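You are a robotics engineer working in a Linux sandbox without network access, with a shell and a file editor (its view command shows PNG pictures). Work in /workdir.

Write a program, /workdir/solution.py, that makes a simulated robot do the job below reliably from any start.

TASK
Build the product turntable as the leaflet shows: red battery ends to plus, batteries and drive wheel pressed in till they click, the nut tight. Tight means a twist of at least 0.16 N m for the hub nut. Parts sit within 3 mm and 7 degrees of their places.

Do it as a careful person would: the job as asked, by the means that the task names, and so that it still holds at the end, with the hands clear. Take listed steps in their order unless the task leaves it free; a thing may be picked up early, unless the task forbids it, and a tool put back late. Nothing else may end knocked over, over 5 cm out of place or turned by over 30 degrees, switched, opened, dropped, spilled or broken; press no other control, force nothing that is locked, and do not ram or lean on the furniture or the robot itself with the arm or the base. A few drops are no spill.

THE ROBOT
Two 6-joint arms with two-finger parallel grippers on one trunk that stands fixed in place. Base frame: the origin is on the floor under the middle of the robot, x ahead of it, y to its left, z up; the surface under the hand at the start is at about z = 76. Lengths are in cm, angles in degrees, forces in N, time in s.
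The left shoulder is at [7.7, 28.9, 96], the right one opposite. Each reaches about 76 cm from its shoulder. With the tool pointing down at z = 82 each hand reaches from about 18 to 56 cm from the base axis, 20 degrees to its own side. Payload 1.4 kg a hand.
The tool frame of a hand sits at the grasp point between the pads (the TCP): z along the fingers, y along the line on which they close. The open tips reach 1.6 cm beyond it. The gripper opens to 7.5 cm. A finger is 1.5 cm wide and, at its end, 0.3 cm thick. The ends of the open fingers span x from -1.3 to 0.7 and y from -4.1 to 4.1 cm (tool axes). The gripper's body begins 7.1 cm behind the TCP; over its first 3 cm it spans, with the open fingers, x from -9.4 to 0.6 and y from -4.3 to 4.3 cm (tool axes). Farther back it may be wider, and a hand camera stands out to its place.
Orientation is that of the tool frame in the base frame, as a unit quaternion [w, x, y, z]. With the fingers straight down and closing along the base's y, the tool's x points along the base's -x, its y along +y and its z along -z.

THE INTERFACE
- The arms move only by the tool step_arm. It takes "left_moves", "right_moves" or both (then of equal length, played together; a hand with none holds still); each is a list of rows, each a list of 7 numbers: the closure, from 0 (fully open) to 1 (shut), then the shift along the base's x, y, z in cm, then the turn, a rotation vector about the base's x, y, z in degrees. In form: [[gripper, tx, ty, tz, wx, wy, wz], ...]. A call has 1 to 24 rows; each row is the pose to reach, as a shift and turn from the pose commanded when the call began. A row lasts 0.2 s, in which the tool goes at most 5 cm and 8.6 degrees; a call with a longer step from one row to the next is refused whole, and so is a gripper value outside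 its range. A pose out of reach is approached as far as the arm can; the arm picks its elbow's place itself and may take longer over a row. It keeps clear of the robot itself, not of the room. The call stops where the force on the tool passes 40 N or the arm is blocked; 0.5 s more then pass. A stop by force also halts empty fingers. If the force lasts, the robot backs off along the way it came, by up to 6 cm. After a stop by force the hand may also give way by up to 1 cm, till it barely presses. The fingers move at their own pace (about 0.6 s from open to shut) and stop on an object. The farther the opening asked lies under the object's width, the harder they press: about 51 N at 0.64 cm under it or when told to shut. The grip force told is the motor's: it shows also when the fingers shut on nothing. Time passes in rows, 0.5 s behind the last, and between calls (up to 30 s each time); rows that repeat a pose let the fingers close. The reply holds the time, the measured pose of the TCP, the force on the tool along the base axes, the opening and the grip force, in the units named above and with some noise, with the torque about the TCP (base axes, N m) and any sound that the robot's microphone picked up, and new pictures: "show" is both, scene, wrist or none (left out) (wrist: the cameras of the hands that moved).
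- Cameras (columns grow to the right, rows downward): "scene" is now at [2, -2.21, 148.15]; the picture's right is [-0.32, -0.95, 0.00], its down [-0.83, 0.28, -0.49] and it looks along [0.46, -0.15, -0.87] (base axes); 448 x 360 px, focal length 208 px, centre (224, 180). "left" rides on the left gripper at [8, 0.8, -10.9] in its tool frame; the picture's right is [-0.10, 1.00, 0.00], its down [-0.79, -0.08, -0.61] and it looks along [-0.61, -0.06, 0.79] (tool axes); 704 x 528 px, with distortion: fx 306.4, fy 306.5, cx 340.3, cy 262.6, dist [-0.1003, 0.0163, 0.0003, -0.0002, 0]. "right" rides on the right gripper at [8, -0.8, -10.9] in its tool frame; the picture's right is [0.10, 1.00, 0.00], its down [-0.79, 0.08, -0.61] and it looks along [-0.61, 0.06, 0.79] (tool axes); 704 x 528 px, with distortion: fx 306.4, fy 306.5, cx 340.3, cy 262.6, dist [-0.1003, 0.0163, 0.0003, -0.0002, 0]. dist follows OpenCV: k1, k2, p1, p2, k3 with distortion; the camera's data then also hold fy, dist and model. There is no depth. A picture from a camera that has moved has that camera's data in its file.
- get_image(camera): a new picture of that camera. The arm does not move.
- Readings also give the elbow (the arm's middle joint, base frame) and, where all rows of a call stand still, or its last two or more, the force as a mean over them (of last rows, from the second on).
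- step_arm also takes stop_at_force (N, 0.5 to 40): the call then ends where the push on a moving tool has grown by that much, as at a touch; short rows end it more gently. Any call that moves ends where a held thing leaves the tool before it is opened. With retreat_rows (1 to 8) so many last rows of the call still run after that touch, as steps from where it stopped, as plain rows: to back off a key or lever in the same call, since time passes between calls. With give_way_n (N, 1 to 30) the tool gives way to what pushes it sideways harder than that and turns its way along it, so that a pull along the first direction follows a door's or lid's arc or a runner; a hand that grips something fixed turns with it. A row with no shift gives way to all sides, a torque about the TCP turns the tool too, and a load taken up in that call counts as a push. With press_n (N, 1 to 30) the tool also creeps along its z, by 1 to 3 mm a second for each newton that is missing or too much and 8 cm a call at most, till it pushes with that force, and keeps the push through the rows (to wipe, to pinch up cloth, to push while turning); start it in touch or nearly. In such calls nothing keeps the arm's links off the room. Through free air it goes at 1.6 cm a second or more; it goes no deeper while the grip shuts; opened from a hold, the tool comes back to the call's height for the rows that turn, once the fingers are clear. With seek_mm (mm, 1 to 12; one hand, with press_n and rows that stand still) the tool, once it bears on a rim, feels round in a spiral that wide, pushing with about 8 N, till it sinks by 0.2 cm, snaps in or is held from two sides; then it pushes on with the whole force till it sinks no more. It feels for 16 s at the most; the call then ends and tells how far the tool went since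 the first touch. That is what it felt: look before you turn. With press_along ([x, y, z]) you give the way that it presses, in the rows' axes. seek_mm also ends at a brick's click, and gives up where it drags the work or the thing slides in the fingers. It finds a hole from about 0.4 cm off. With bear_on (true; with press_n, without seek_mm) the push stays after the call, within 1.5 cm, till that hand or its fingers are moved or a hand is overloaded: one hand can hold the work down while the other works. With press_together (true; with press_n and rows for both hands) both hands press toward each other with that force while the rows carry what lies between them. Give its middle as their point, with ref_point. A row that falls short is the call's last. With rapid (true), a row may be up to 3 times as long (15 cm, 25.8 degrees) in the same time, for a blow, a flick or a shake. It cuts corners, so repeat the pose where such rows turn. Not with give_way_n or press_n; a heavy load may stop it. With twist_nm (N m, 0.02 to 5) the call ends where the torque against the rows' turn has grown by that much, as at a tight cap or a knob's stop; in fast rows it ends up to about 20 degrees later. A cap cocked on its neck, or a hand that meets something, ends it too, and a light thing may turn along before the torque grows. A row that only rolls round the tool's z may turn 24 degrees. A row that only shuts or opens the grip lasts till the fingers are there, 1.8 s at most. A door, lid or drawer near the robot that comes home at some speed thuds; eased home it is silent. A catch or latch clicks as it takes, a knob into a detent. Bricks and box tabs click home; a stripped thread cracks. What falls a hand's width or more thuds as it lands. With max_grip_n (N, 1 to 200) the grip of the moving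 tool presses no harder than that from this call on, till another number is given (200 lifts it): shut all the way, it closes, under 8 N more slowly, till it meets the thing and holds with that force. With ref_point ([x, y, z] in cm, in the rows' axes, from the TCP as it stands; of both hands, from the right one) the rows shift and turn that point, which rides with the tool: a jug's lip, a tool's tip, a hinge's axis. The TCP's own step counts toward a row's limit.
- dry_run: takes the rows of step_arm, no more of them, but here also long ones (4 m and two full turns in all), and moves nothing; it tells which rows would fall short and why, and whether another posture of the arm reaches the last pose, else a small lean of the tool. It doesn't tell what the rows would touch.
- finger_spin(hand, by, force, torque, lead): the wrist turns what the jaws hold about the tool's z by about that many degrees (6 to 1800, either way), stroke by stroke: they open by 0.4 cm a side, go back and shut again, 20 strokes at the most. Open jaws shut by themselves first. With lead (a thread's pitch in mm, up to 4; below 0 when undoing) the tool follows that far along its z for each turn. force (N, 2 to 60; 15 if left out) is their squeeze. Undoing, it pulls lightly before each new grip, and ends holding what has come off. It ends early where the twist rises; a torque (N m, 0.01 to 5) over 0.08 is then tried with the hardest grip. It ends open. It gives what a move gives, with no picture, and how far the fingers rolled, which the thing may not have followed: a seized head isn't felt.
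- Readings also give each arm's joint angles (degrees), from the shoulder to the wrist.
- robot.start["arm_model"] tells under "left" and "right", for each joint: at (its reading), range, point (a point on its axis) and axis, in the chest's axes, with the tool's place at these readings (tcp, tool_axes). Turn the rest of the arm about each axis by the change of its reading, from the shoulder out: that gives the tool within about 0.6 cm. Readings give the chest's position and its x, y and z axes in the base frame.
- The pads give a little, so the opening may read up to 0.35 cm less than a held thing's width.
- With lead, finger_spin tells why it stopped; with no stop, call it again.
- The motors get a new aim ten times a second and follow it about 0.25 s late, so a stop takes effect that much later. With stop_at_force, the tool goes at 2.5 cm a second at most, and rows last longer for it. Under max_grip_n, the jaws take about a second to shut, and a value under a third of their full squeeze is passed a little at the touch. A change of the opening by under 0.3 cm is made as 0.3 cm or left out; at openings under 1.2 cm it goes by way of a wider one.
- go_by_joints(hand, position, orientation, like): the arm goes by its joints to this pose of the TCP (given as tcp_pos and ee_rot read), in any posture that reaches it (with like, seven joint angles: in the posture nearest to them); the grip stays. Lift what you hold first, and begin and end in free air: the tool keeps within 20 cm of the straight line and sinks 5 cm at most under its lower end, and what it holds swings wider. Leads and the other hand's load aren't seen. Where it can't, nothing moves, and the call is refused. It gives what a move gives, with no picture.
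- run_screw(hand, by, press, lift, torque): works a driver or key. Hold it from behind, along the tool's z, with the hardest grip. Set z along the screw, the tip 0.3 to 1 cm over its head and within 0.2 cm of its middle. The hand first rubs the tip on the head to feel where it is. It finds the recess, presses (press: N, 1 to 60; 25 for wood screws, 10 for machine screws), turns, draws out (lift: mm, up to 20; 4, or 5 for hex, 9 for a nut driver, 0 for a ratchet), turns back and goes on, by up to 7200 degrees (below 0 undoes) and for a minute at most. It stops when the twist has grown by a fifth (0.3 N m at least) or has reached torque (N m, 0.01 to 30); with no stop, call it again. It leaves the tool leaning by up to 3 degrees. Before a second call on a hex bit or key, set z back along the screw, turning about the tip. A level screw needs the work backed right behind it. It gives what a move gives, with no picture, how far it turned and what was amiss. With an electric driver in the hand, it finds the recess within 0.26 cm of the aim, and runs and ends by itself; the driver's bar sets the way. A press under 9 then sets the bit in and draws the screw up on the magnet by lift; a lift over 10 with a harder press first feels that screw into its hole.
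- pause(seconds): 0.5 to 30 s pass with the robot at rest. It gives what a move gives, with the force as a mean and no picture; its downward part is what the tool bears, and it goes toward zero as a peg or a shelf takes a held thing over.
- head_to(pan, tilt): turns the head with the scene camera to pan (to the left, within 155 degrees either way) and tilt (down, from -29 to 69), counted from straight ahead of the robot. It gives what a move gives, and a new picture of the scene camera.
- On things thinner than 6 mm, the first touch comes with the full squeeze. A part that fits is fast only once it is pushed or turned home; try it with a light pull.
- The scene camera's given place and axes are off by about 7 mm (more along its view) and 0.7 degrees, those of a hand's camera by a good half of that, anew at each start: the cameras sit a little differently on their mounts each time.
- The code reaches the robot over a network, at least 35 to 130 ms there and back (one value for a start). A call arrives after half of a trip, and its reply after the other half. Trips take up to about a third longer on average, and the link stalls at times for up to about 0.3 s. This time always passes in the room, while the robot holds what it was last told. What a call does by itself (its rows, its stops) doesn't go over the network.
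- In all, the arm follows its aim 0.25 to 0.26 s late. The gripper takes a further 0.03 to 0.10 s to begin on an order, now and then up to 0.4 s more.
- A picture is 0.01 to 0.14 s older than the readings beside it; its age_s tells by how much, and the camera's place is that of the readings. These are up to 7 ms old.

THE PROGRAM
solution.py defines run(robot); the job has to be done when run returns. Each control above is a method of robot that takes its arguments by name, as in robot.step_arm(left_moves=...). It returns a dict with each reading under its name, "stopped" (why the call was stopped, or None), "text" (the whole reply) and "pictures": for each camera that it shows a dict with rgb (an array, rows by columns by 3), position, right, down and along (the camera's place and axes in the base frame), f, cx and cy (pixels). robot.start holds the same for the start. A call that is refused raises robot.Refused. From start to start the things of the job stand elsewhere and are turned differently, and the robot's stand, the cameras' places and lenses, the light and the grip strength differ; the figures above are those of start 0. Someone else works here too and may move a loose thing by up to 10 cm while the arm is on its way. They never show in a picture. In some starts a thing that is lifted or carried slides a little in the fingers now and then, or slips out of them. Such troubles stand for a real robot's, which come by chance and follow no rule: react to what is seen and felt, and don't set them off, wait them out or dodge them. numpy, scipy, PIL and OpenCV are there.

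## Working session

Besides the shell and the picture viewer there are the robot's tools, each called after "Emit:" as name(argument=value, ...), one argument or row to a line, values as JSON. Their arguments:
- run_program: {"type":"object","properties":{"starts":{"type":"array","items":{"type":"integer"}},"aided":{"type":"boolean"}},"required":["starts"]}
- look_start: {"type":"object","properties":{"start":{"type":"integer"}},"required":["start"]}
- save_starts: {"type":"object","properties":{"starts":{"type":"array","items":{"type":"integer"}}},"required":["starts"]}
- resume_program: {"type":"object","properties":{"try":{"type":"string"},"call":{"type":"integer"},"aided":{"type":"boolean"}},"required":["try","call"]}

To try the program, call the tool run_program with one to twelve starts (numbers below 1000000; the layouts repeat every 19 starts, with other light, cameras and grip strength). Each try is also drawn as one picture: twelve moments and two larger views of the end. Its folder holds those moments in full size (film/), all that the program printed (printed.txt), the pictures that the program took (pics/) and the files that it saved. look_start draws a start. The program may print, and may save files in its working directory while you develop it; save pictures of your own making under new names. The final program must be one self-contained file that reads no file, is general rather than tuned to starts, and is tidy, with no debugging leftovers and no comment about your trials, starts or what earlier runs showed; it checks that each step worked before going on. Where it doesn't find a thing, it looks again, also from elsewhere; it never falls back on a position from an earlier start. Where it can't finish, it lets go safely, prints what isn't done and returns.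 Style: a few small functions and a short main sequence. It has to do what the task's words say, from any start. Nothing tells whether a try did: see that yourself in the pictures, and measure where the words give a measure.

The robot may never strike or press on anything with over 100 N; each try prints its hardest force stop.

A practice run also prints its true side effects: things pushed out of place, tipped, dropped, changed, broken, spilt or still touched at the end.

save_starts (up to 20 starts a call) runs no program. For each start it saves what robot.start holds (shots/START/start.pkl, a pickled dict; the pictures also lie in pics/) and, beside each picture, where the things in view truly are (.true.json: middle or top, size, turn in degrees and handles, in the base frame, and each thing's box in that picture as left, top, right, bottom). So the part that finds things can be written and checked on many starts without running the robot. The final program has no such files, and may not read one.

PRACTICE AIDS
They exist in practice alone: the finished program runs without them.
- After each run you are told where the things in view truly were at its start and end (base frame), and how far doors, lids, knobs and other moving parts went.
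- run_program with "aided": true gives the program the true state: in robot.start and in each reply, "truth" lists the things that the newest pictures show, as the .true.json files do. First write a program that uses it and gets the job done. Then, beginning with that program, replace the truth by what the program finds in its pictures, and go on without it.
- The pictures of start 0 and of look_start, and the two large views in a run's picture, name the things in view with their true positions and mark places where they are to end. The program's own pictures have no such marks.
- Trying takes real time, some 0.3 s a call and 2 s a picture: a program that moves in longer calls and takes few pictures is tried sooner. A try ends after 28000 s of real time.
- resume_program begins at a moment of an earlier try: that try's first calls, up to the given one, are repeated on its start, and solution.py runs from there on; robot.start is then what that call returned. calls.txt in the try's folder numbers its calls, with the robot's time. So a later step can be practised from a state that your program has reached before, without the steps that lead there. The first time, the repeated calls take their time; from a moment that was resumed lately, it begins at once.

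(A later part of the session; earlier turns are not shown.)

```bash
cd /workdir; cat src/f_arm.py src/g_calibrate.py src/h_bench.py
```

```text
# ---------------------------------------------------------------- moving an arm

# A joint's command has to lead it by so many times the way that it is to go, and by so many degrees at the most.
DRAG, FRICTION = np.array([0.7, 2.5, 0.7, 0.8, 2, 0.9]), np.array([0.22, 0.85, 0.55, 0.45, 0.42, 0.33])
STIFFNESS = np.array([1.4, 1.4, 1.4, 0.18, 0.2, 0.18])  # N m for each degree of lead
HELD_UP = 0.8  # a tool that stays so many cm short of its aim has met something
FREE_AIR = LEVEL + 11
PLATFORM_FRONT, PLATFORM_TOP = 17.6, 86.6  # what the arms stand on
NOTHING = np.zeros((0, 3))
LEANS = sorted(range(-50, 51), key=abs)


class Trouble(Exception):
    """A step did not work."""


class Arm:
    """One arm. Its poses are true ones: what the motors read, corrected by the arm's calibration."""

    def __init__(self, robot, side):
        self.robot, self.side, self.chain = robot, side, Chain(robot.start, side)
        self.sign = 1 if side == "left" else -1
        self.errors, self.gains = np.zeros(9), np.ones(3)
        self.closure, self.load, self.other, self.seen, self.heard = 0.0, NOTHING, None, [], ""
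        self.columns = np.vstack([ring(r, z, 2) + self.chain.foot * [1, y, 0] for r, y in ((6.5, 1), (9, -1)) for z in range(86, 112, 2)]
                                 + [[PLATFORM_FRONT - 0.5, y, PLATFORM_TOP - 0.5] for y in range(-45, 46, 2)])
        self.note(robot.start)
        self.aim = self.chain.inverse(self.read)
        self.mount = inv(self.read) @ View(robot.start["pictures"][side]).T

    def note(self, reply):
        w, *xyz = reply[self.side + "_ee_rot"]
        self.read = pose(reply[self.side + "_tcp_pos"], Rotation.from_quat([*xyz, w]).as_matrix())
        self.force, self.moment, self.width = (np.array(reply[self.side + name]) for name in ("_ft_force", "_moment", "_width"))

    def true(self, q, errors=None):
        errors = self.errors if errors is None else errors
        return moved(self.chain.forward(q + errors[:6]), errors[6:])

    def joints(self, T):
        return self.chain.inverse(moved(T, -self.errors[6:])) - self.errors[:6]

    @property
    def q(self):
        return self.chain.inverse(self.read)

    @property
    def pose(self):
        return self.true(self.q)

    def step(self, path, **options):
        """One call that leads the command through these joint angles."""
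        start, poses = self.chain.forward(self.aim), [self.chain.forward(q) for q in path]
        rows = [[self.closure, *(T - start)[:3, 3].tolist(), *rotvec(T @ inv(start)).tolist()] for T in poses]
        try:
            reply = self.robot.step_arm(**{self.side + "_moves": rows}, **options)
        except self.robot.Refused as refusal:
            raise Trouble(f"a move of the {self.side} arm was refused: {refusal}") from None
        self.note(reply)
        self.aim, self.heard = path[-1], self.heard + str(reply.get("heard") or "")
        if reply["stopped"]:
            self.other.note(reply)
            self.aim, self.other.aim = self.q, self.other.q
            raise Trouble(f"the {self.side} arm was stopped: {reply['stopped']}")
        if "out of reach" in reply["text"]:
            self.aim = self.q
            with suppress(self.robot.Refused):
                self.robot.go_by_joints(hand=self.side, position=reply[self.side + "_tcp_pos"], orientation=reply[self.side + "_ee_rot"],
                                        like=reply[self.side + "_joint angles"])
            raise Trouble(f"the {self.side} arm's aim is out of reach")

    def follow(self, stops, pace):
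        """Lead the command through these joint angles at no more than pace cm a row."""
        path = [self.aim]
        for q in stops:
            count = 1
            while True:
                part = np.linspace(path[-1], q, count + 1)
                poses = [self.chain.forward(p) for p in part]
                size = max(max(norm(g[:3]) / pace, norm(g[3:]) / 8) for g in map(gap, poses, poses[1:]))
                if size <= 1:
                    break
                count = max(count + 1, int(count * size))
            path += list(part[1:])
        for first in range(1, len(path), 24):
            self.step(path[first:first + 24])

    def within_limits(self, T):
        """Joint angles that bring the tool to T, leaning as little as the joints' limits allow."""
        across = unit(np.cross(Z, T[:3, 3] - self.chain.foot))
        q = self.joints(np.array([pose(T[:3, 3], rot(across * lean) @ T[:3, :3]) for lean in LEANS]))
        pitches = np.minimum(q - self.chain.limits[:, 0], self.chain.limits[:, 1] - q)[:, 1:4].min(1)
        return q[np.minimum(pitches, 3).argmax()].clip(*(self.chain.limits + [3, -3]).T)

    def glide(self, poses, pace=0.7, lead=0):
        """Go through these poses, each joint's command leading by its friction. In touch, the soft arm presses
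        with 3 to 10 N for each cm that a pose lies beyond it."""
        q, goals, path = self.q, [self.within_limits(T) for T in poses], []
        slack = self.aim - lead - q
        slack = np.where(slack * (goals[0] - q) > 0, slack.clip(-FRICTION, FRICTION), 0) * 0.6
        for goal in goals:
            slack, q = np.clip(slack + DRAG * (goal - q), -FRICTION, FRICTION), goal
            path.append(q + slack + lead)
        self.follow(path, pace)

    def straight(self, goal):
        """Go to a pose along a straight line."""
        start = self.pose
        step = gap(start, goal)
        self.glide([nudged(start, step * share) for share in np.linspace(0, 1, 2 + int(norm(step[:3]) / 0.6))[1:]])

    def settle(self, T, tolerance):
        """Come to rest at T. The joints stick, so it takes a few goes."""
        lead = np.zeros(6)
        for attempt in range(7):
            miss = (self.pose - T)[:3, 3]
            if norm(miss * [1, 1, 0.5]) < tolerance * (1 + attempt / 5) and norm(gap(self.pose, T)[3:]) < 1.5:
                break
            if attempt > 3 and norm(miss) > HELD_UP:
                raise Trouble(f"the {self.side} arm doesn't get to its aim")
            lead += (attempt > 1) * 0.3 * (self.within_limits(T) - self.q).clip(-FRICTION, FRICTION)
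            self.glide([T], lead=lead)
        log('settled', attempt, (self.pose - T)[:3, 3])

    def sink(self, goal, height, lowest):
        """Go down toward a goal from a height over it until the tool is held up."""
        while height > lowest and (self.pose - goal)[2, 3] - height < HELD_UP:
            height -= 0.5
            self.glide([moved(goal, Z * height)])
            log('sink', round(height, 2), (self.pose - goal)[:3, 3], self.force)

    def press_till_click(self, point, most):
        """Press straight down at a point of the load, harder and harder."""
        q, held = self.within_limits(moved(self.pose, -Z * 0.3)), apply(inv(self.pose), point)
        levers = np.array([apply(self.true(q) - self.true(q + step), held)[2] for step in np.eye(6)]) / np.radians(100)
        for force in range(8, most + 1, 4):
            if "snap" not in self.heard:
                self.follow([q + force * levers / STIFFNESS + FRICTION * np.tanh(levers / 0.03)], 0.7)
                log('press', force, self.force, self.moment, gap(self.true(q), self.pose), self.heard)
        self.relax()
        return "snap" in self.heard

    def relax(self):
        self.follow([self.q], 0.7)

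    def set_opening(self, width, **options):
        self.closure = closure_for(width)
        self.step([self.aim] * 2, **options)

    def lift_needed(self, T):
        return max(0, FREE_AIR - apply(T, np.vstack([gripper_corners(self.width), self.load]))[:, 2].min())

    def cleared(self, T):
        """T raised into the free air and moved off the arm's own column."""
        out = unit((T[:3, 3] - self.chain.foot) * [1, 1, 0])
        return moved(T, Z * self.lift_needed(T) + out * max(0, 9 - ((apply(T, gripper_corners(OPEN)) - self.chain.foot) @ out).min()))

    def travel(self, goal, opening=None):
        """Go to a pose by way of the free air above the work."""
        start = self.pose
        rise, fall = ([moved(T, Z * z) for z in np.linspace(0, self.lift_needed(T), 1 + int(np.ceil(self.lift_needed(T) / 2.5)))] for T in (start, goal))
        across = [self.true(q) for q in np.linspace(self.within_limits(rise[-1]), self.within_limits(fall[-1]), 2 + int(norm(gap(start, goal)) / 25))]
        if opening is not None and opening > self.width + 1 and len(rise) > 1:
            self.glide(rise[1:], pace=3)
            rise = []
        self.closure = self.closure if opening is None else closure_for(opening)
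        self.glide(rise[1:] + [self.cleared(T) for T in across[1:-1]] + fall[::-1], pace=3)

    def park(self):
        goal = pose([26, 45 * self.sign, 98], DOWN)
        if norm((self.pose - goal)[:3, 3]) > 4:
            self.travel(goal)

    def look(self):
        view = View(self.robot.get_image(camera=self.side)["pictures"][self.side], self.gains)
        view.arm, view.q, view.width = self, self.q, self.width
        return self.place_view(view)

    def place_view(self, view):
        """Give a view of this hand's camera its calibrated pose, and mask the gripper in it."""
        tool = self.true(view.q)
        view.T, view.hidden[:] = tool @ self.mount, 0
        for side in (1, -1):
            for piece in ([FINGER_OUTSIDE[:6], FINGER_INSIDE[:4]], [FINGER_OUTSIDE[5:], FINGER_INSIDE[3:], FINGER_ROOT[1:]]):
                view.hide(apply(tool, finger_points(np.vstack(piece), view.width, side)))
        view.hide(apply(tool, block_corners(np.array([[-9.5, -6, -9], [1, 6, -5.4]]))))
        return view

    def costs(self, poses, obstacles, floor, width, opening, lift=0, least_room=4):
        """How awkward each pose is for this arm: leaning, near a joint's limit, or close to things. Infinite where it can't be taken."""
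        lean = angle(poses[:, :3, 2], -Z)
        room = self.chain.room(self.joints(np.array([poses, moved(poses, Z * lift), moved(poses, -poses[:, :3, 2] * min(lift, 3))]))).min(0)
        cost = np.where((lean < 64) & (room > least_room), (lean / 30) ** 2 + (np.maximum(14 - room, 0) / 8) ** 2, np.inf)
        usable = np.flatnonzero(np.isfinite(cost))
        if len(usable):
            R, p = poses[usable, :3, :3], poses[usable, :3, 3]
            corners = gripper_corners(opening)
            x, _, z = np.moveaxis(R @ corners.T + p[:, :, None], 1, 0)
            tips, body = z[:, corners[:, 2] > 0].min(1) - floor + 0.25, (z[:, corners[:, 2] < 0].min(1) - LEVEL - 0.3) * 0.4
            clearance = np.minimum(np.minimum(tips, body), np.maximum(x - PLATFORM_FRONT, z - PLATFORM_TOP).min(1))
            for points, span in ((obstacles, opening), (self.columns, OPEN)):
                near = points[norm(points - p.mean(0), axis=1) < 19 + norm(p - p.mean(0), axis=1).max()]
                local = ((near - p[:, None]) @ R).astype(np.float32)
                clearance = np.minimum(gripper_distance(local, width, span).min(1, initial=9), clearance)
            cost[usable] += np.where(clearance > -0.15, (np.maximum(0.55 - clearance, 0) / 0.2) ** 2, np.inf)
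        return cost

    def vantage(self, target, wish, distance, obstacles, floor):
        """The cost and pose of the best place from which the camera sees a target over the fingertips, looking about along wish."""
        turns = np.array([rot(Z * yaw) @ rot(Y * pitch) @ DOWN for yaw in range(-180, 180, 12) for pitch in (12, 0, -10, -20, -30, -40)])
        sight, reaches = turns @ unit([-0.36, 0, 1]), np.array([1, 1.2, 1.45, 1.75, 2.1])
        poses = np.array([pose(target - s * distance * r - R @ self.mount[:3, 3], R) for r in reaches for R, s in zip(turns, sight)])
        cost = self.costs(poses, obstacles + Z * 1.5, floor, OPEN, OPEN) + np.add.outer(8 * (reaches - 1), (angle(sight, wish) / 15) ** 2).ravel()
        return cost.min(), poses[cost.argmin()]


# ---------------------------------------------------------------- calibration

ERROR_SPREAD = np.array([1, 1, 1, 3, 1.5, 3, 0.15, 0.15, 0.15])
SIGHTING_SPREAD = np.array([0.08, 0.08, 0.08, 0.25, 0.25, 0.25])


def calibrate_camera(arm, views):
    """Find where the camera truly sits from the open fingers in its pictures."""
    outline = finger_edges(OPEN)
    for view in views:
        view.T, view.hidden[:] = arm.mount, 0
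    distances = [pose(unit(arm.mount[:3, 3]) * nearer) for nearer in np.linspace(-1.8, 1.8, 9)]
    guesses = [pose(T[:3, 3]) for view in views[:3] for T in ranked(view, lambda eye: outline, distances, 1.3)[:2]]
    T, quality = best_of(fit_pose(views, lambda eye: outline, T, [0.5] * 3 + [0.02] * 3, (8, 6, 4, 3, 2)) for T in guesses)
    if quality < 0.55:
        raise Trouble(f"the {arm.side} camera doesn't make out its fingers")
    arm.mount = inv(T) @ arm.mount


def calibrate_joints(arms):
    """Find the joints' offsets with which all that the arms have seen shows one level base. Returns that base's pose."""
    arms = [arm for arm in arms if arm.seen]
    q, T = arms[0].seen[0]
    first = arms[0].true(q) @ T
    first = pose([*first[:2, 3], LEVEL], rot(Z * np.degrees(np.arctan2(first[1, 0], first[0, 0]))))

    def base(x):
        return nudged(first, [*x[:3], 0, 0, x[3]])

    def misfit(x):
        errors = x[4:].reshape(-1, 9)
        misses = [gap(base(x), arm.true(q, e) @ T) for arm, e in zip(arms, errors) for q, T in arm.seen]
        return np.r_[(misses / SIGHTING_SPREAD).ravel(), (errors / ERROR_SPREAD).ravel(), x[2] / 0.15]

    x = least_squares(misfit, np.r_[np.zeros(4), *(arm.errors for arm in arms)], loss="soft_l1", f_scale=2, max_nfev=30).x
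    for arm, errors in zip(arms, x[4:].reshape(-1, 9)):
        arm.errors = errors
    return base(x)


def calibrate(arm, views, product, centre):
    """Calibrate an arm, its camera's place and its colours from views of the base."""
    calibrate_camera(arm, views)
    arm.seen, colours = [], {}
    for view in views + views:
        arm.place_view(view)
        if view not in colours:
            T, quality = (search_base(view, product, centre, 18) if product.pose is None
                          else find_base(view, product, [product.pose], 2 if arm.seen else 5))
            if quality > 0.6:
                arm.seen.append((view.q, inv(arm.true(view.q)) @ T))
                uv = view.project(apply(T, np.vstack([ring(r, 1.5, 0.3) for r in np.arange(1, 7.6, 0.5)])))
                colours[view] = view.sample(uv[view.shows(uv)]).mean(0)
                product.pose = calibrate_joints([arm.other, arm])
    misses = [norm(gap(product.pose, arm.true(q) @ T)[:3]) for q, T in arm.seen]
    log('calibrated', arm.side, arm.errors, np.array(misses))
    if len(misses) < 2 or np.median(misses) > 0.5:
        raise Trouble(f"the {arm.side} camera doesn't see the base well enough")
    gains = 60 / np.median(list(colours.values()), axis=0)
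    arm.gains = arm.gains * gains
    for view in views:
        view.smooth *= gains.astype(np.float32)


# ---------------------------------------------------------------- knowing where things are

# What a camera looks at, as an offset from a centre (mirrored for the right arm), and by how much it turns for it.
CLOSE_LOOKS = [((0, 0), 0), ((-2, 2), 55), ((-2, 2), -55)]
SURVEY = CLOSE_LOOKS + [((-9, 16), 0), ((5, 20), 0), ((15, 6), 0)]
WIDE_SURVEY = [((-12, 2), -30), ((-10, 20), 30), ((-4, 34), 0), ((12, 30), -30), ((6, 14), 30), ((20, 12), 0), ((18, -2), 30)]


class Bench:
    """The arms, the product, and the parts that still lie about."""

    def __init__(self, robot):
        self.robot, self.product, self.board, self.ribs = robot, Product(), None, NOTHING
        self.arms = left, right = Arm(robot, "left"), Arm(robot, "right")
        left.other, right.other = right, left
        self.loose = [Part(kind) for kind in PARTS]

    def obstacles(self, but=None):
        return np.vstack([self.product.points(), self.ribs] + [part.points() for part in self.loose if part is not but and part.pose is not None])

    def nearest_first(self, point):
        return sorted(self.arms, key=lambda arm: norm(arm.chain.foot - point))

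    def look_at(self, arm, target, turn, distance, obstacles, floor):
        """A view of the target, from the arm's side or turned from there. None if the arm has no place to look from."""
        wish = rot(Z * turn) @ unit((target - arm.chain.foot) * [1, 1, 0]) * 0.5 - Z
        cost, T = arm.vantage(target, wish, distance, obstacles, floor)
        if np.isfinite(cost):
            arm.other.park()
            with suppress(Trouble):
                arm.travel(T, OPEN)
            return arm.look()

    def look_around(self, arm, centre, looks):
        views = [self.look_at(arm, centre + [x, y * arm.sign, 1], turn, 27, NOTHING, FREE_AIR + 0.5) for (x, y), turn in looks]
        return [view for view in views if view]

    def leads(self):
        """Where to search for the base: at what the head's camera spots, and then all along the bench."""
        for pan in (0, 20, -20):
            for arm in self.arms:
                arm.park()
            view = View(self.robot.head_to(pan=pan, tilt=55)["pictures"]["scene"])
            yield from base_spots(view, self.product, np.array([46, 0, LEVEL]), 26)
        yield from (np.array([38, y, LEVEL]) for y in (0, 20, -20))

    def set_up(self):
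        for centre in self.leads():
            try:
                return self.survey(centre)
            except Trouble as trouble:
                print(f"Looking again: {trouble}.")
        raise Trouble("the base wasn't found")

    def survey(self, centre):
        """Calibrate both arms on the base, and find the parts and the bare board."""
        self.product.pose, all_views = None, []
        for arm in self.arms:
            arm.errors, arm.seen = np.zeros(9), []
        for arm in self.nearest_first(centre):
            views = self.look_around(arm, centre, SURVEY)
            calibrate(arm, views, self.product, centre)
            all_views += views
        views, centre = [view.arm.place_view(view) for view in all_views], self.product.pose[:3, 3]
        self.find_parts(views, self.loose, centre, 42, LEVEL)
        self.board, self.ribs = find_boards(views, centre)

    def find_parts(self, views, parts, centre, reach, level):
        """Give each of these parts the free place at which the views agree best that one of its kind lies."""
        seen = {}
        for part in parts:
            part.pose = None
        for part in parts:
            kind = part.kind
            if kind.name not in seen:
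                seen[kind.name] = [s for view in views for s in sightings(view, kind, centre, reach, level)]
            free = [s for s in seen[kind.name] if not self.is_known(s) and (level > LEVEL or not self.on_base(s.T))]
            support, T = max((agreed(s, free, kind.shape) for s in free), key=lambda entry: entry[0], default=(0, None))
            part.pose = T if support > 0.9 else None
            log('found', kind.name, round(support, 2), T is not None and T[:3, 3], T is not None and T[:3, 2])

    def on_base(self, T):
        return norm((T - self.product.pose)[:2, 3]) < 7.5

    def is_known(self, sighting):
        """Whether a sighting falls on a part whose place is known already."""
        known = [(part.pose, part.shape.radius - 1) for part in self.loose if part.pose is not None]
        known += [(self.product.pose @ T, 0) for _, T in self.product.fitted]
        return any(off_ray(sighting, T[:3, 3]) < max(1.4, radius) for T, radius in known)

    def see_base(self, view):
        """Update the base's pose from a view. Returns whether it shows."""
        T, quality = find_base(view, self.product, [self.product.pose], 1.5)
        if quality < 0.5:
            T, quality = search_base(view, self.product, self.product.pose[:3, 3], 16)
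        log('base', round(quality, 2), None if T is None else gap(self.product.pose, T))
        if quality >= 0.5:
            self.product.pose = pose(T[:3, 3], swing(self.product.pose[:3, 2], T[:3, 2]) @ self.product.pose[:3, :3]) if self.product.covered() else T
        return quality >= 0.5

    def locate_base(self):
        centre = self.product.pose[:3, 3]
        for look in SURVEY:
            for arm in self.nearest_first(centre):
                if any(self.see_base(view) for view in self.look_around(arm, centre, [look])):
                    return
        raise Trouble("the base wasn't found again")

    def inspect(self, part):
        """Look at a part closely from two sides. Returns whether it is there."""
        kind, target, views, seen = part.kind, part.pose[:3, 3], [], []
        level = min(target[2] - kind.shape.resting_height(part.pose[:3, 2]), LEVEL + (7.5 if self.on_base(part.pose) else 0.8))
        target = np.r_[target[:2], level + kind.shape.resting_height(part.pose[:3, 2])]
        for turn in RANDOM.uniform(-20, 20) + np.array([-45, 45, 0]):
            view = len(seen) < 2 and self.look_at(self.nearest_first(target)[0], target, turn, 17 + 0.8 * kind.shape.radius, self.obstacles(), target[2] + 2)
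            if view:
                found = [s for s in sightings(view, kind, target, 5 + kind.shape.radius, level, 8) if off_ray(s, target) < 2.5]
                log('inspect', kind.name, [(s.T[:3, 3], s.T[:3, 2], round(s.quality, 2)) for s in found])
                seen += sorted(found, key=lambda s: off_ray(s, target) / 5 - s.quality)[:1]
                views.append(view)
        T, quality = fused(seen, views, kind.shape) if seen else (None, 0)
        log('fused', T is not None and T[:3, 3], T is not None and T[:3, 2], round(quality, 2), tr(kind.name, near=target))
        if quality > 0.35:
            part.pose = T
        return quality > 0.35

    def locate(self, part):
        """Find a part's exact pose. If it isn't where it was, search around there, then all over the bench, then in the product."""
        if part.pose is not None and self.inspect(part):
            return
        base, top = self.product.pose[:3, 3], LEVEL + (4.9 if self.product.covered() else 1)
        last = base if part.pose is None else np.r_[part.pose[:2, 3], LEVEL]
        for centre, arms, looks, reach, level in ((last, 1, CLOSE_LOOKS, 18, LEVEL), (base, 2, WIDE_SURVEY, 48, LEVEL), (base, 2, CLOSE_LOOKS, 9, top)):
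            views = [view for arm in self.nearest_first(centre)[:arms] for view in self.look_around(arm, centre, looks)]
            self.find_parts(views, [part], centre, reach, level)
            if part.pose is not None and self.inspect(part):
                return
        part.pose = None
        raise Trouble(f"the {part.kind.name} wasn't found")

    def resting_places(self, part):
        """A few places on the bare board, well apart, that have room for this part."""
        (points, room), places = self.board, []
        room = np.minimum(room, cKDTree(self.obstacles(part)[:, :2]).query(points[:, :2])[0] - 1)
        score = np.where(room > norm(part.shape.profile, axis=1).max() + 0.7, np.minimum(room, 4.5) - 0.04 * norm(points[:, :2] - [35, 0], axis=1), -np.inf)
        while len(places) < 5 and np.isfinite(score.max(initial=-np.inf)):
            places.append(points[score.argmax()])
            score[norm(points - places[-1], axis=1) < 7] = -np.inf
        return places

    def add(self, part, T):
        self.loose.remove(part)
        self.product.fitted.append((part.shape, T))

    def take_back(self, kind):
        """The one part of this kind, counted as loose again if it was the last to be fitted."""
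        if self.product.fitted[-1][0] is kind.shape:
            self.loose.append(Part(kind))
            self.loose[-1].pose = self.product.pose @ self.product.fitted.pop()[1]
        return next(part for part in self.loose if part.kind is kind)

    def shows_seated(self, view, shape, T):
        if not view or not self.see_base(view):
            return False
        seen, quality = refit(view, shape.among(solids_at(inv(T), self.product.solids)), self.product.pose @ T, 0.4, [0.15, 0.15, 0.15, 2, 2, 2])
        miss = gap(self.product.pose @ T, seen)
        log('confirm', round(quality, 2), (inv(self.product.pose) @ seen - T)[:3, 3], miss[3:], [rel_truth(k.name) for k in PARTS if k.shape is shape][0])
        off = off_ray(Sighting(seen, quality, view), apply(self.product.pose, T[:3, 3]))
        return quality > (0.3 if shape.shiny else 0.6) and off < 0.3 and norm(miss[3:5]) < 6

    def confirm(self, arm, part, T):
        """Add a part to the product if it is seen at the pose T in the base, from where the hand is or from two other sides."""
        self.add(part, T)
        target = apply(self.product.pose, T[:3, 3])
        for turn in (None, -50, 50):
            view = arm.look() if turn is None else self.look_at(arm, target, turn, 20, self.obstacles(), FREE_AIR - 2)
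            if self.shows_seated(view, part.shape, T):
                return True
        self.product.fitted.pop()
        self.loose.append(part)
        return False
```

```bash
cd /workdir; cat src/i_plan.py src/j_handle.py src/k_nut.py src/z_main.py dev.py
```

```text
# ---------------------------------------------------------------- choosing arm and grip

ROOM, LEAST_ROOM = 1.2, 0.6  # how much wider than a part the fingers open to take it and to let it go
RELAY = 6  # the cost of setting a part down on the way
Holds = namedtuple("Holds", "costs poses")
Carry = namedtuple("Carry", "arm grip start end to_seat")


def alike(kind, T):
    """The poses in which a part looks as it does at T."""
    up = T[2, :3]
    T = T @ turned(Z * np.degrees(np.arctan2(up[1], up[0])))
    return np.array([T @ turned(X * flip) @ turned(Z * turn) for flip in (0, 180)[:1 + kind.reversible] for turn in range(0, 360, 10)])


def holds(arms, kind, T, obstacles, room, lift=3, shuffle=0, sight=0.15):
    """For each arm and grip: the lowest cost of holding a part at T that way, and the part's pose for it.
    shuffle lets other holds get a turn; sight is how much it counts that the camera looks down steeply."""
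    poses, floor = alike(kind, T), T[2, 3] - kind.shape.resting_height(T[:3, 2])
    costs = np.array([arm.costs(poses @ grip.T, obstacles, floor, grip.width, grip.width + room, lift) + grip.cost / 2
                      + sight * (np.maximum(angle((poses @ grip.T @ arm.mount - poses)[:, :3, 3], Z) - 42, 0) / 10) ** 2
                      for arm in arms for grip in kind.grips])
    costs += min(shuffle, 2.5) * (RANDOM.random((len(costs), 1)) + np.cos(np.linspace(0, 4 * np.pi, len(poses)) + RANDOM.uniform(0, 7)) / 2)
    return Holds(costs.min(1), poses[costs.argmin(1)])


def easiest_part(bench, kind, shuffle):
    """The part of this kind that is easiest to take; first of all one that has been left in the base."""
    def cost(part):
        if part.pose is None:
            return np.inf
        return min(99, holds(bench.arms, kind, part.pose, bench.obstacles(part), ROOM, 3, shuffle).costs.min()) - 100 * bench.on_base(part.pose)

    return min((part for part in bench.loose if part.kind is kind), key=cost)


def relays(bench, part, fitting):
    """For each way of resting a part on the board: its holds as it is set down, and the cost from there to its seat."""
    kind, obstacles, setting, taking = part.kind, bench.obstacles(part), [], []
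    for place in bench.resting_places(part):
        for axis in kind.rests:
            settled = Z if axis[2] > 0.7 else unit(axis * [1, 1, 0])
            let_go, lying = (along(place + Z * kind.shape.resting_height(a), a) for a in (axis, settled))
            setting.append(holds(bench.arms, kind, let_go, obstacles, LEAST_ROOM))
            taking.append(holds(bench.arms, kind, lying, obstacles, ROOM).costs + RELAY + angle(axis, settled) / 15)
    direct = [(costs + fitting.costs).min() for costs in taking]
    return [(here, min(rest, *((costs + there.costs).min() + more for there, more in zip(setting, direct))))
            for here, costs, rest in zip(setting, taking, direct)]


def plan(bench, part, seat, shuffle):
    """The first carry on the easiest way of a part to its seat, which may lead over resting places."""
    kind, obstacles = part.kind, bench.obstacles(part)
    taking = holds(bench.arms, kind, part.pose, obstacles, ROOM, 3, shuffle)
    fitting = holds(bench.arms, kind, bench.product.pose @ seat.T, obstacles, LEAST_ROOM, seat.funnel[-1][1] + 1.1, shuffle, 1)
    fitting.costs[[seat.side is not None and grip.side is not seat.side for grip in kind.grips] * 2] = np.inf
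    ends = [(fitting, 0)]
    if (taking.costs + fitting.costs).min() > RELAY + 2:
        ends += relays(bench, part, fitting)
    costs = np.array([taking.costs + end.costs + rest for end, rest in ends])
    if not np.isfinite(costs.min()):
        raise Trouble(f"no arm can take the {kind.name} to its place")
    to, way = np.unravel_index(costs.argmin(), costs.shape)
    arm, grip = divmod(way, len(kind.grips))
    log('plan', kind.name, 'to', to, bench.arms[arm].side, 'grip', grip, 'take %.1f end %.1f total %.1f direct %.1f' % (taking.costs[way], ends[to][0].costs[way], costs.min(), costs[0].min()), ends[to][0].poses[way][:3, 3], ends[to][0].poses[way][:3, 2])
    return Carry(bench.arms[arm], kind.grips[grip], taking.poses[way], ends[to][0].poses[way], to == 0)


# ---------------------------------------------------------------- taking, carrying and fitting a part

def backed(T, distance):
    return T @ pose(-Z * distance)


class Doubt:
    """A cloud of weighted guesses at how far a held part truly lies from where it is seen, which is mostly along
    the camera's ray, and at how far the arm drifts aside as it lowers the part."""

    def __init__(self, seat, ray, count=30000):
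        errors = RANDOM.normal(0, seat.doubt[0], (count, 3)) + RANDOM.normal(0, seat.doubt[1], (count, 1)) * ray
        self.errors, self.drifts = errors * RANDOM.choice([1, 1, 1, 1, 2], (count, 1)), RANDOM.normal(0, 0.09, (count, 3))
        self.seat, self.weights, self.down = seat, np.ones(count) / count, None

    def best_aim(self):
        aims = -RANDOM.choice(self.errors + self.drifts, 800, p=self.weights) * [1, 1, 0]
        return aims[np.exp(-norm(aims[:, None] - aims, axis=2) ** 2 / 0.04).sum(1).argmax()]

    def weigh(self, misfits):
        self.weights *= np.exp(-0.5 * misfits ** 2) + 0.02
        self.weights /= self.weights.sum()

    def landed(self, aim, place, axis):
        """Learn from the place, counted from its seat, at which the part is seen held up. Returns the chance that it is in.
        A lying part that is caught by one end tips up there, and one that is over the stud is pushed aside by it."""
        funnel, way = np.array(self.seat.funnel), self.seat.T[:3, 2]
        self.errors += RANDOM.normal(0, 0.015, self.errors.shape)
        places = place + self.errors + RANDOM.normal(0, 0.045, self.errors.shape)
        misses, heights = places * [1, 1, 0], places[:, 2]
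        if way[2] < 0.5:
            lengthwise, slope = misses @ way, axis[2] * np.sign(axis @ way)
            tipped = np.maximum(slope * np.sign(lengthwise), 0) * (abs(lengthwise) > funnel[0, 0])
            misses, heights = (misses + np.outer(lengthwise, way)) / 2, heights + tipped * self.seat.kind.shape.top
            self.weigh((abs(slope) - tipped) / 0.07)
        self.weigh((heights - np.interp(norm(misses, axis=1), *funnel.T)) / 0.11)
        play = self.seat.play if place[2] < funnel[-1, 1] - 0.7 else np.inf
        self.weigh(norm((place - aim - self.drifts + 0.8 * beyond(aim + self.drifts + self.errors, play))[:, :2], axis=1) / 0.12)
        self.errors -= beyond(place + self.errors, play)
        self.down = heights < funnel[0, 1] + min(0.45, (funnel[1, 1] - funnel[0, 1]) / 2)
        return self.weights @ self.down

    def not_in(self):
        self.weigh(2.0 * self.down)


class Hand:
    """An arm at work on one part. hold is the part's pose in the tool's axes while it is held."""

    def __init__(self, bench, part, carry):
        self.bench, self.part, self.shape, self.name = bench, part, part.shape, part.kind.name
        self.carry, self.arm, self.grip, self.hold, self.view = carry, carry.arm, carry.grip, None, None
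        self.standoff = TIP + 0.6 - apply(inv(self.grip.T), self.shape.points)[:, 2].min()
        part.pose = carry.start

    def see_part(self):
        """Find the part anew before the open fingers. Returns the tool's pose for taking it."""
        T, quality = refit(self.arm.look(), self.shape, self.part.pose, 1.2, [0.3] * 3 + [0.3 if self.shape.shiny else 2] * 3)
        log('see_part', round(quality, 2), (T - self.part.pose)[:3, 3], round(angle(T[:3, 2], self.part.pose[:3, 2]), 1))
        if quality < 0.26:
            raise Trouble(f"the {self.name} isn't where it was")
        self.part.pose = T
        return T @ self.grip.T

    def take(self):
        arm, grip = self.arm, self.grip
        arm.other.park()
        arm.travel(backed(self.part.pose @ grip.T, self.standoff + 2), grip.width + ROOM)
        arm.settle(backed(self.see_part(), self.standoff), 0.2)
        goal = self.see_part()
        arm.settle(backed(goal, self.standoff - 0.2), 0.12)
        arm.straight(goal)
        with suppress(Trouble):
            arm.settle(goal, 0.15)
        log('at part', gap(goal, arm.pose), arm.force)
        if norm(gap(goal, arm.pose)[:3]) > 0.6:
            raise Trouble(f"the fingers don't get round the {self.name}")
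        middle = (inv(arm.pose) @ self.part.pose)[:3, 3]
        arm.set_opening(0, max_grip_n=self.part.kind.squeeze)
        log('width', arm.width, grip.width)
        self.check_width()
        self.hold = pose(middle * [1, 0, 1], grip.T[:3, :3].T)
        arm.load = apply(self.hold, self.shape.points)
        arm.straight(moved(arm.pose, Z * 4))
        self.see_hold(arm.look(), least_shift=0)

    def check_width(self):
        if not -0.55 < self.arm.width - self.grip.width < 0.25:
            raise Trouble(f"the {self.name} isn't held as it should be")

    def fit_hold(self, view, expected):
        """The pose of the held part in a picture, and the quality of that fit. Steel mirrors what is around it,
        so a tilt of it has to show plainly. A part that is nearly hidden is taken to be where it is expected."""
        product, closing, shiny = self.bench.product, self.hold[1, :3], self.shape.shiny
        solids = solids_at(self.arm.pose, finger_solids(self.arm.width)) + solids_at(product.pose, product.solids)
        model, ray, fits = self.shape.among(solids_at(inv(expected), solids)).edges, unit((expected - view.T)[:3, 3]), []
        if len(model(apply(inv(expected), view.T[:3, 3]))) < 18:
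            return expected, 1.0
        for tilt, farther in ((0, 0), (0, -0.6), (0, 0.6), (-8, 0), (8, 0), (-18, 0), (18, 0)):
            start = moved(expected @ turned(closing * tilt), ray * farther)
            slack = np.r_[0.1 - 0.05 * abs(closing), (0.5 + 1.5 * abs(closing)) * (0.03 if shiny and not tilt else 1)]
            for guess in [start] + ranked(view, model, [start], 1):
                T, quality = fit_pose([view], model, guess, slack, (4, 3, 2, 2))
                fits.append((T, quality - 0.08 * (guess is not start) - (0.25 if shiny else 0.1) * (tilt != 0) - 0.2 * (farther != 0)))
        return best_of(fits)

    def see_hold(self, view, least_shift=0.15):
        """Find how the part sits in the fingers, and mask it in the view. Its distance from the camera, which a picture
        tells poorly, is kept unless it has shifted."""
        self.check_width()
        tool, gripper, view.hidden = self.arm.pose, view.hidden, np.zeros_like(view.hidden)
        T, quality = self.fit_hold(view, tool @ self.hold)
        log('hold', round(quality, 2), gap(self.hold, inv(tool) @ T), (inv(tool) @ T)[:3, 3])
        if quality < 0.3:
            raise Trouble(f"the {self.name} has shifted in the fingers")
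        shift, ray = (T - tool @ self.hold)[:3, 3], unit((T - view.T)[:3, 3])
        if norm(np.cross(shift, ray)) < least_shift:
            T = moved(T, -ray * (shift @ ray))
        self.hold, self.part.pose, self.view, view.hidden = inv(tool) @ T, T, view, gripper
        view.hide(self.part.points())

    def look_down(self, at_base=True):
        view = self.arm.look()
        self.see_hold(view)
        if at_base and not self.bench.see_base(view):
            raise Trouble("the base isn't where it was")

    def tool_for(self, T):
        """The tool's pose that brings the part to the pose T in the base."""
        return self.bench.product.pose @ T @ inv(self.hold)

    def offset(self, T):
        return (inv(self.bench.product.pose) @ self.part.pose - T)[:3, 3]

    def lookout(self, over):
        """A pose in the free air near this one from which the camera sees the base. The platter hides it from right above."""
        arm, product, view = self.arm, self.bench.product, copy(self.view)

        def shown(T):
            view.T = T @ arm.mount
            return in_picture(view, product.pose, product.bare_edges)[2].mean() + min(arm.chain.room(arm.joints(T)), 4) / 20

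        aside = [over @ pose([x, y, 0]) for x in (-4, -1, 2, 5) for y in (14, -14)] if self.shape is PLATTER else [over]
        return max((moved(T, Z * arm.lift_needed(T)) for T in aside), key=shown)

    def check_hold(self, T):
        arm = self.arm
        cost = arm.costs(self.tool_for(T)[None], self.bench.obstacles(self.part) - Z * 0.6, LEVEL, arm.width, arm.width, least_room=0)[0]
        if not np.isfinite(cost) or norm(gap(inv(self.grip.T), self.hold)[3:]) > 14:
            raise Trouble(f"the {self.name} is held askew")

    def bring(self, T, hover):
        """Carry the part over the pose T in the base."""
        self.arm.travel(self.lookout(self.tool_for(moved(T, Z * hover))))
        self.look_down()
        self.check_hold(T)
        self.arm.travel(self.tool_for(moved(T, Z * (hover + 0.4))))

    def hover(self, T):
        """Hold the part at the pose T in the base, as the hand's camera sees both."""
        self.arm.glide([self.tool_for(T)])
        for _ in range(4):
            self.look_down(at_base=self.shape is not PLATTER)
            miss = gap(self.arm.pose, self.tool_for(T))
            log('miss', self.offset(T), miss[3:], rel_truth(self.name))
            if norm(miss[:3]) > 2:
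                self.arm.travel(self.tool_for(T))
            self.arm.settle(self.tool_for(T), 0.11)
            if norm(miss[:3]) < 0.5 and norm(miss[3:]) < 2.5:
                return
        raise Trouble(f"the {self.name} doesn't come to rest over its place")

    def feel_in(self, T, seat):
        """Lower the part to the pose T in the base. Where it is held up, lift it and try the likeliest spot; where that is unclear,
        feel the height of the seat's rim for comparison. Returns whether it went in."""
        arm, product, hidden, rim = self.arm, self.bench.product, self.shape is PLATTER, seat.funnel[1][1]
        tool = (T @ inv(self.hold))[:3, :3]
        doubt = Doubt(seat, tool @ unit((self.hold - arm.mount)[:3, 3]))
        height, unclear = seat.funnel[-1][1] + 0.6, False
        for _ in range(20 if hidden else 10):
            aim = moved(T, unit(tool[:, 1] * [1, 1, 0]) * 0.45 if unclear else doubt.best_aim())
            self.hover(moved(aim, Z * height))
            arm.heard = ""
            arm.sink(self.tool_for(aim), height, lowest=-1.6)
            self.look_down(at_base=not hidden)
            place = self.offset(T)
            chance = doubt.landed((aim - T)[:3, 3], place, self.part.pose[:3, 2] @ product.pose[:3, :3])
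            log('peck', _, self.name, 'aim', (aim - T)[:2, 3], 'at', place, 'chance %.2f' % chance, 'err', doubt.weights @ doubt.errors, 'ray', tool @ unit((self.hold - arm.mount)[:3, 3]), rel_truth(self.name))
            if "snap" in arm.heard or (chance > 0.78 and not seat.press):
                return True
            if chance > 0.45 and seat.press:
                if arm.press_till_click(self.part.pose[:3, 3], seat.press):
                    return True
                doubt.not_in()
            height, unclear = max(place[2] + rim * (chance > 0.3), rim - 0.2) + 0.55, chance > 0.3 and not (unclear or seat.press)
            arm.glide([moved(arm.pose, Z * (height - place[2]))])
            self.check_hold(T)
        return False

    def fit(self, seat):
        """Take the part to its seat and check it there: by its click, or else by eye."""
        T = inv(self.bench.product.pose) @ self.carry.end
        self.take()
        for _ in range(2):
            self.bring(T, seat.funnel[-1][1] + 0.6)
            if self.feel_in(T, seat):
                self.let_go()
                if seat.press:
                    return self.bench.add(self.part, T)
                if self.bench.confirm(self.arm, self.part, T):
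                    return None
                raise Trouble(f"the {self.name} doesn't sit right")
        raise Trouble(f"the {self.name} doesn't go into its place")

    def set_down(self, T):
        """Lower the part onto the board, where it is to have about the pose T."""
        goal = T @ self.grip.T
        goal = moved(goal, (T - goal @ self.hold)[:3, 3])
        self.arm.travel(moved(goal, Z * 1.5))
        self.check_width()
        self.arm.sink(goal, 1.5, lowest=-2.2)
        self.part.pose = self.arm.pose @ self.hold

    def relay(self):
        self.take()
        self.set_down(self.carry.end)
        self.let_go()

    def let_go(self):
        arm, self.hold = self.arm, None
        arm.relax()
        arm.set_opening(max(arm.width + LEAST_ROOM * arm.closure, self.grip.width + LEAST_ROOM))
        arm.load = NOTHING
        arm.straight(backed(arm.pose, self.standoff + 1))

    def give_up(self):
        """Get the hand free. What it still holds goes back to where it was taken from."""
        if self.hold is not None:
            self.part.pose = self.arm.pose @ self.hold
            with suppress(Trouble):
                if self.arm.width > 0.5:
                    self.set_down(self.carry.start)
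        with suppress(Trouble):
            self.let_go()


# ---------------------------------------------------------------- tightening the nut

NUT_LOOSE, NUT_HOME, NUT_PITCH = 8.0, 7.28, 0.125
TURNING_GRIPS = grips(UPRIGHT, 2.95, 0.25, (0, 8, 16, 24, 32))
TURNING_OPENING, TIGHT = 5.5, 0.18


def longest_stroke(bench):
    """The arm and the tool's poses in the nut's axes, 10 degrees apart and clockwise, for the best stroke round the hub."""
    strokes, hub, obstacles = [], bench.product.pose @ pose(Z * NUT_LOOSE), bench.obstacles()
    obstacles = obstacles[norm(obstacles - hub[:3, 3], axis=1) > 1.8]
    for arm in bench.arms:
        for grip in TURNING_GRIPS:
            circle = np.array([turned(Z * -turn) @ grip.T for turn in range(0, 360, 10)])
            costs = arm.costs(hub @ circle, obstacles, LEVEL, grip.width, TURNING_OPENING, 2)
            for first in range(36):
                run = np.roll(costs, -first)[:19]
                run = run[:np.cumprod(run < 4).sum()]
                if len(run) > 3:
                    strokes.append((len(run) / (1 + run.mean()), arm, np.roll(circle, -first, 0)[:len(run)]))
    if not strokes:
        raise Trouble("no arm can turn the hub nut")
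    return max(strokes, key=lambda stroke: stroke[0])[1:]


def twist(arm, hub):
    """The torque that the hand feels about the hub's axis."""
    return (arm.moment + np.cross((arm.pose - hub)[:3, 3] / 100, arm.force)) @ hub[:3, 2]


class Wrench:
    """Turns the nut stroke by stroke, and keeps count of the turns and of the twists felt while the nut ran free."""

    def __init__(self, bench):
        self.bench, self.turns, self.free = bench, 0, {}

    def nut(self):
        return pose(Z * max(NUT_HOME, NUT_LOOSE - self.turns * NUT_PITCH))

    def stroke(self, arm, hub, poses):
        """Turn the gripped nut through one stroke. Returns True as soon as it has twisted back twice running."""
        stride, firm = 3 if self.turns < 4.5 else 1, 0
        for first in range(1, len(poses), stride):
            steps, free = poses[first:first + stride], self.free.setdefault((arm.side, (first - 1) // 3), [])
            arm.glide(moved(hub, -Z * (0.45 if self.turns < 1.5 else 0.1)) @ steps, pace=2)
            self.turns += len(steps) / 36
            log('tw', round(self.turns, 2), round(twist(arm, hub), 2), len(free) and round(np.median(free), 2), arm.force)
            if free and twist(arm, hub) > np.median(free) + TIGHT:
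                firm += 1
            else:
                firm = 0
                free.append(twist(arm, hub))
            if firm == 2:
                return True
        return False

    def turn_till_tight(self):
        bench, product, tight = self.bench, self.bench.product, False
        arm, poses = longest_stroke(bench)
        log('stroke', arm.side, len(poses), round(angle(poses[0][:3, 2], -Z)))
        arm.other.park()
        arm.travel(product.pose @ pose(Z * (NUT_LOOSE + 3.5)) @ poses[0], TURNING_OPENING)
        while not tight:
            if self.turns > 9:
                raise Trouble("the hub nut doesn't get tight")
            if not bench.see_base(arm.look()):
                raise Trouble("the base isn't where it was")
            hub = product.pose @ self.nut()
            arm.straight(hub @ poses[0])
            arm.settle(hub @ poses[0], 0.15)
            arm.set_opening(0, max_grip_n=38)
            if not 2.4 < arm.width < 3.2:
                raise Trouble("the hub nut isn't between the fingers")
            tight = self.stroke(arm, hub, poses)
            log('turns %.2f' % self.turns, arm.width, tr('hub nut', 'turntable base'))
            arm.relax()
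            arm.set_opening(TURNING_OPENING)
            arm.glide([backed(arm.pose, 3)] if tight else moved(hub, Z) @ poses[::-1], pace=3)
        return arm


# ---------------------------------------------------------------- the job

def fit_next(bench, seat):
    """Get a part into a seat. After a mishap, free the hand, look where things are and try another way."""
    mishaps = 0
    for _ in range(14):
        part, hand = easiest_part(bench, seat.kind, mishaps), None
        try:
            bench.locate(part)
            hand = Hand(bench, part, plan(bench, part, seat, mishaps))
            if hand.carry.to_seat:
                return hand.fit(seat)
            hand.relay()
        except Trouble as trouble:
            print(f"Trying again: {trouble}.")
            mishaps += 1
            if hand:
                hand.give_up()
            bench.locate_base()
            if hand and norm((part.pose - bench.product.pose @ seat.T)[:2, 3]) < 2:
                part.pose = bench.product.pose @ seat.T
                if not seat.press and bench.confirm(hand.arm, part, seat.T):
                    return None
    raise Trouble(f"the {seat.kind.name} could not be fitted")


def free_hand(arm):
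    """Open fingers that are shut, and take the hand away."""
    with suppress(Trouble):
        if arm.closure == 1:
            arm.relax()
            arm.set_opening(arm.width + ROOM)
        arm.park()


def tighten(bench, seat):
    """Tighten the nut that has been put on, and see that it has run down. If it has come off instead, put it on again."""
    wrench = Wrench(bench)
    for _ in range(4):
        try:
            arm = wrench.turn_till_tight()
            if bench.confirm(arm, bench.take_back(NUTS), pose(Z * NUT_HOME)):
                return
            raise Trouble("the hub nut is stiff but not seen down on the hub")
        except Trouble as trouble:
            print(f"Trying again: {trouble}.")
            for arm in bench.arms:
                free_hand(arm)
            bench.locate_base()
            nut, arm = bench.take_back(NUTS), bench.nearest_first(bench.product.pose[:3, 3])[0]
            if not bench.confirm(arm, nut, wrench.nut()):
                wrench.turns = 0
                if not bench.confirm(arm, nut, seat.T):
                    fit_next(bench, seat)
    raise Trouble("the hub nut could not be tightened")


def run(robot):
    bench, to_do = Bench(robot), list(SEATS)
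    try:
        bench.set_up()
        while to_do:
            fit_next(bench, to_do[0])
            if to_do[0].kind is NUTS:
                tighten(bench, to_do[0])
            to_do.pop(0)
        print("The turntable is built.")
    except Trouble as trouble:
        print(f"Stopped: {trouble}. Not done: {', '.join(seat.kind.name for seat in to_do)}.")
    for arm in bench.arms:
        free_hand(arm)


# ================================================================ development only
import pickle, time, builtins, os
np.set_printoptions(suppress=True,precision=2,linewidth=200)
REPLAY=os.environ.get('REPLAY')
LOG=None if REPLAY else open('log.txt','w')
SPY=[]
def log(*a): builtins.print(f'[{SPY[0].n if SPY else 0}]',*a,file=LOG,flush=True)
TRUTH={}
def _strip(o):
    o=dict(o)
    if o.get('pictures'): o['pictures']={k:{a:b for a,b in p.items() if a!='rgb'} for k,p in o['pictures'].items()}
    return o
QUIET=('time_s','left joints','right joints','stops so far','left_','right_','chest','head pan','picture','Picture','truth')
class Halt(BaseException): pass
class Spy:
    def __init__(s,r):
        s.r=r; s.n=0; s.start=r.start; s.Refused=r.Refused; s.take(r.start); SPY[:]=[s]
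        s.f=None if REPLAY else open('calls.pkl','wb')
        s.save('start',{},r.start)
    def save(s,k,a,o):
        if s.f: pickle.dump((k,a,_strip(o)),s.f); s.f.flush()
    def take(s,o):
        if o.get('truth'):
            for n in {t['name'] for t in o['truth']}: TRUTH[n]=[t for t in o['truth'] if t['name']==n]
    def __getattr__(s,k):
        def f(**a):
            if not REPLAY and (os.path.exists('/workdir/STOP') or os.path.exists('STOP')): raise Halt()
            try: o=getattr(s.r,k)(**a)
            except s.Refused as e:
                s.save(k,a,{'refused':str(e)}); log('REFUSED',k,e); raise
            s.n+=1; s.take(o); s.save(k,a,o)
            extra=[l for l in o.get('text','').split('\n') if l.strip() and not l.startswith(QUIET)]
            if (o.get('stopped') or extra) and k!='get_image': log('>>',k,o.get('stopped'),' / '.join(extra)[:400])
            return o
        return f
_look=Arm.look
def look(self):
    v=_look(self); v.n=self.robot.n; v.side=self.side; v.gains=self.gains; REPLAY and VIEWS.append(v); return v
Arm.look=look
VIEWS=[]

def save_state(b,tag):
    arms=[{k:v for k,v in a.__dict__.items() if k not in('robot','other')} for a in b.arms]
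    names={id(k.shape):i for i,k in enumerate(PARTS)}
    for a in arms: a['chain']=a['chain'].__dict__
    if not REPLAY: pickle.dump(dict(arms=arms,board=b.board,ribs=b.ribs,base=b.product.pose,fitted=[(names[id(s)],T) for s,T in b.product.fitted],loose=[(names[id(p.shape)],p.pose) for p in b.loose]),open(f'state_{tag}.pkl','wb'))
    log('STATE',tag,'call',b.robot.n,'cpu %.0f'%time.process_time(),'wall %.0f'%(time.time()-T0))
T0=time.time()
def load_state(robot,path):
    d=pickle.load(open(path,'rb')); b=Bench.__new__(Bench); b.robot=robot; b.product=Product(); b.board=d.get('board'); b.ribs=d.get('ribs',NOTHING)
    b.arms=[Arm.__new__(Arm) for _ in range(2)]
    for a,o,s in zip(b.arms,b.arms[::-1],d['arms']):
        c=Chain.__new__(Chain); c.__dict__.update(s['chain']); a.__dict__.update(s); a.chain=c; a.robot=robot; a.other=o; a.columns=np.vstack([ring(r, z, 2) + a.chain.foot * [1, y, 0] for r, y in ((6.5, 1), (9, -1)) for z in range(86, 112, 2)]+ [[PLATFORM_FRONT - 0.5, y, PLATFORM_TOP - 0.5] for y in range(-45, 46, 2)])
    b.product.pose=d['base']; b.product.fitted=[(PARTS[i].shape,T) for i,T in d['fitted']]; b.loose=[]
    for i,T in d['loose']: b.loose.append(Part(PARTS[i])); b.loose[-1].pose=T
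    return b
def rel_truth(name):
    if 'turntable base' not in TRUTH: return ''
    B=TRUTH['turntable base'][0]; R=rot(Z*B['yaw'])
    return [(R.T@(np.array(t['centre'])-B['centre'])+Z*3.9,t.get('tilt'))+((round((t['yaw']-B['yaw'])%180),) if name=='roller' and t.get('yaw') is not None else ()) for t in TRUTH.get(name,[]) if norm(np.array(t['centre'])[:2]-B['centre'][:2])<9]
def tr(*names,near=None): return [(t['centre'],t['yaw'],t['tilt']) for n in names for t in TRUTH.get(n,[]) if near is None or norm(t['centre']-near)<4]
def print(*a): builtins.print(*a); log('PRINT',*a)
_fit_next,_tighten,_run=fit_next,tighten,run
def fit_next(bench,seat):
    save_state(bench,len(bench.product.fitted)); return _fit_next(bench,seat)
def tighten(bench,seat):
    save_state(bench,'nut'); return _tighten(bench,seat)
def run(robot):
    try: _run(Spy(robot))
    except Halt: log('HALTED')
    except Exception:
        import traceback; log(traceback.format_exc()); raise
```

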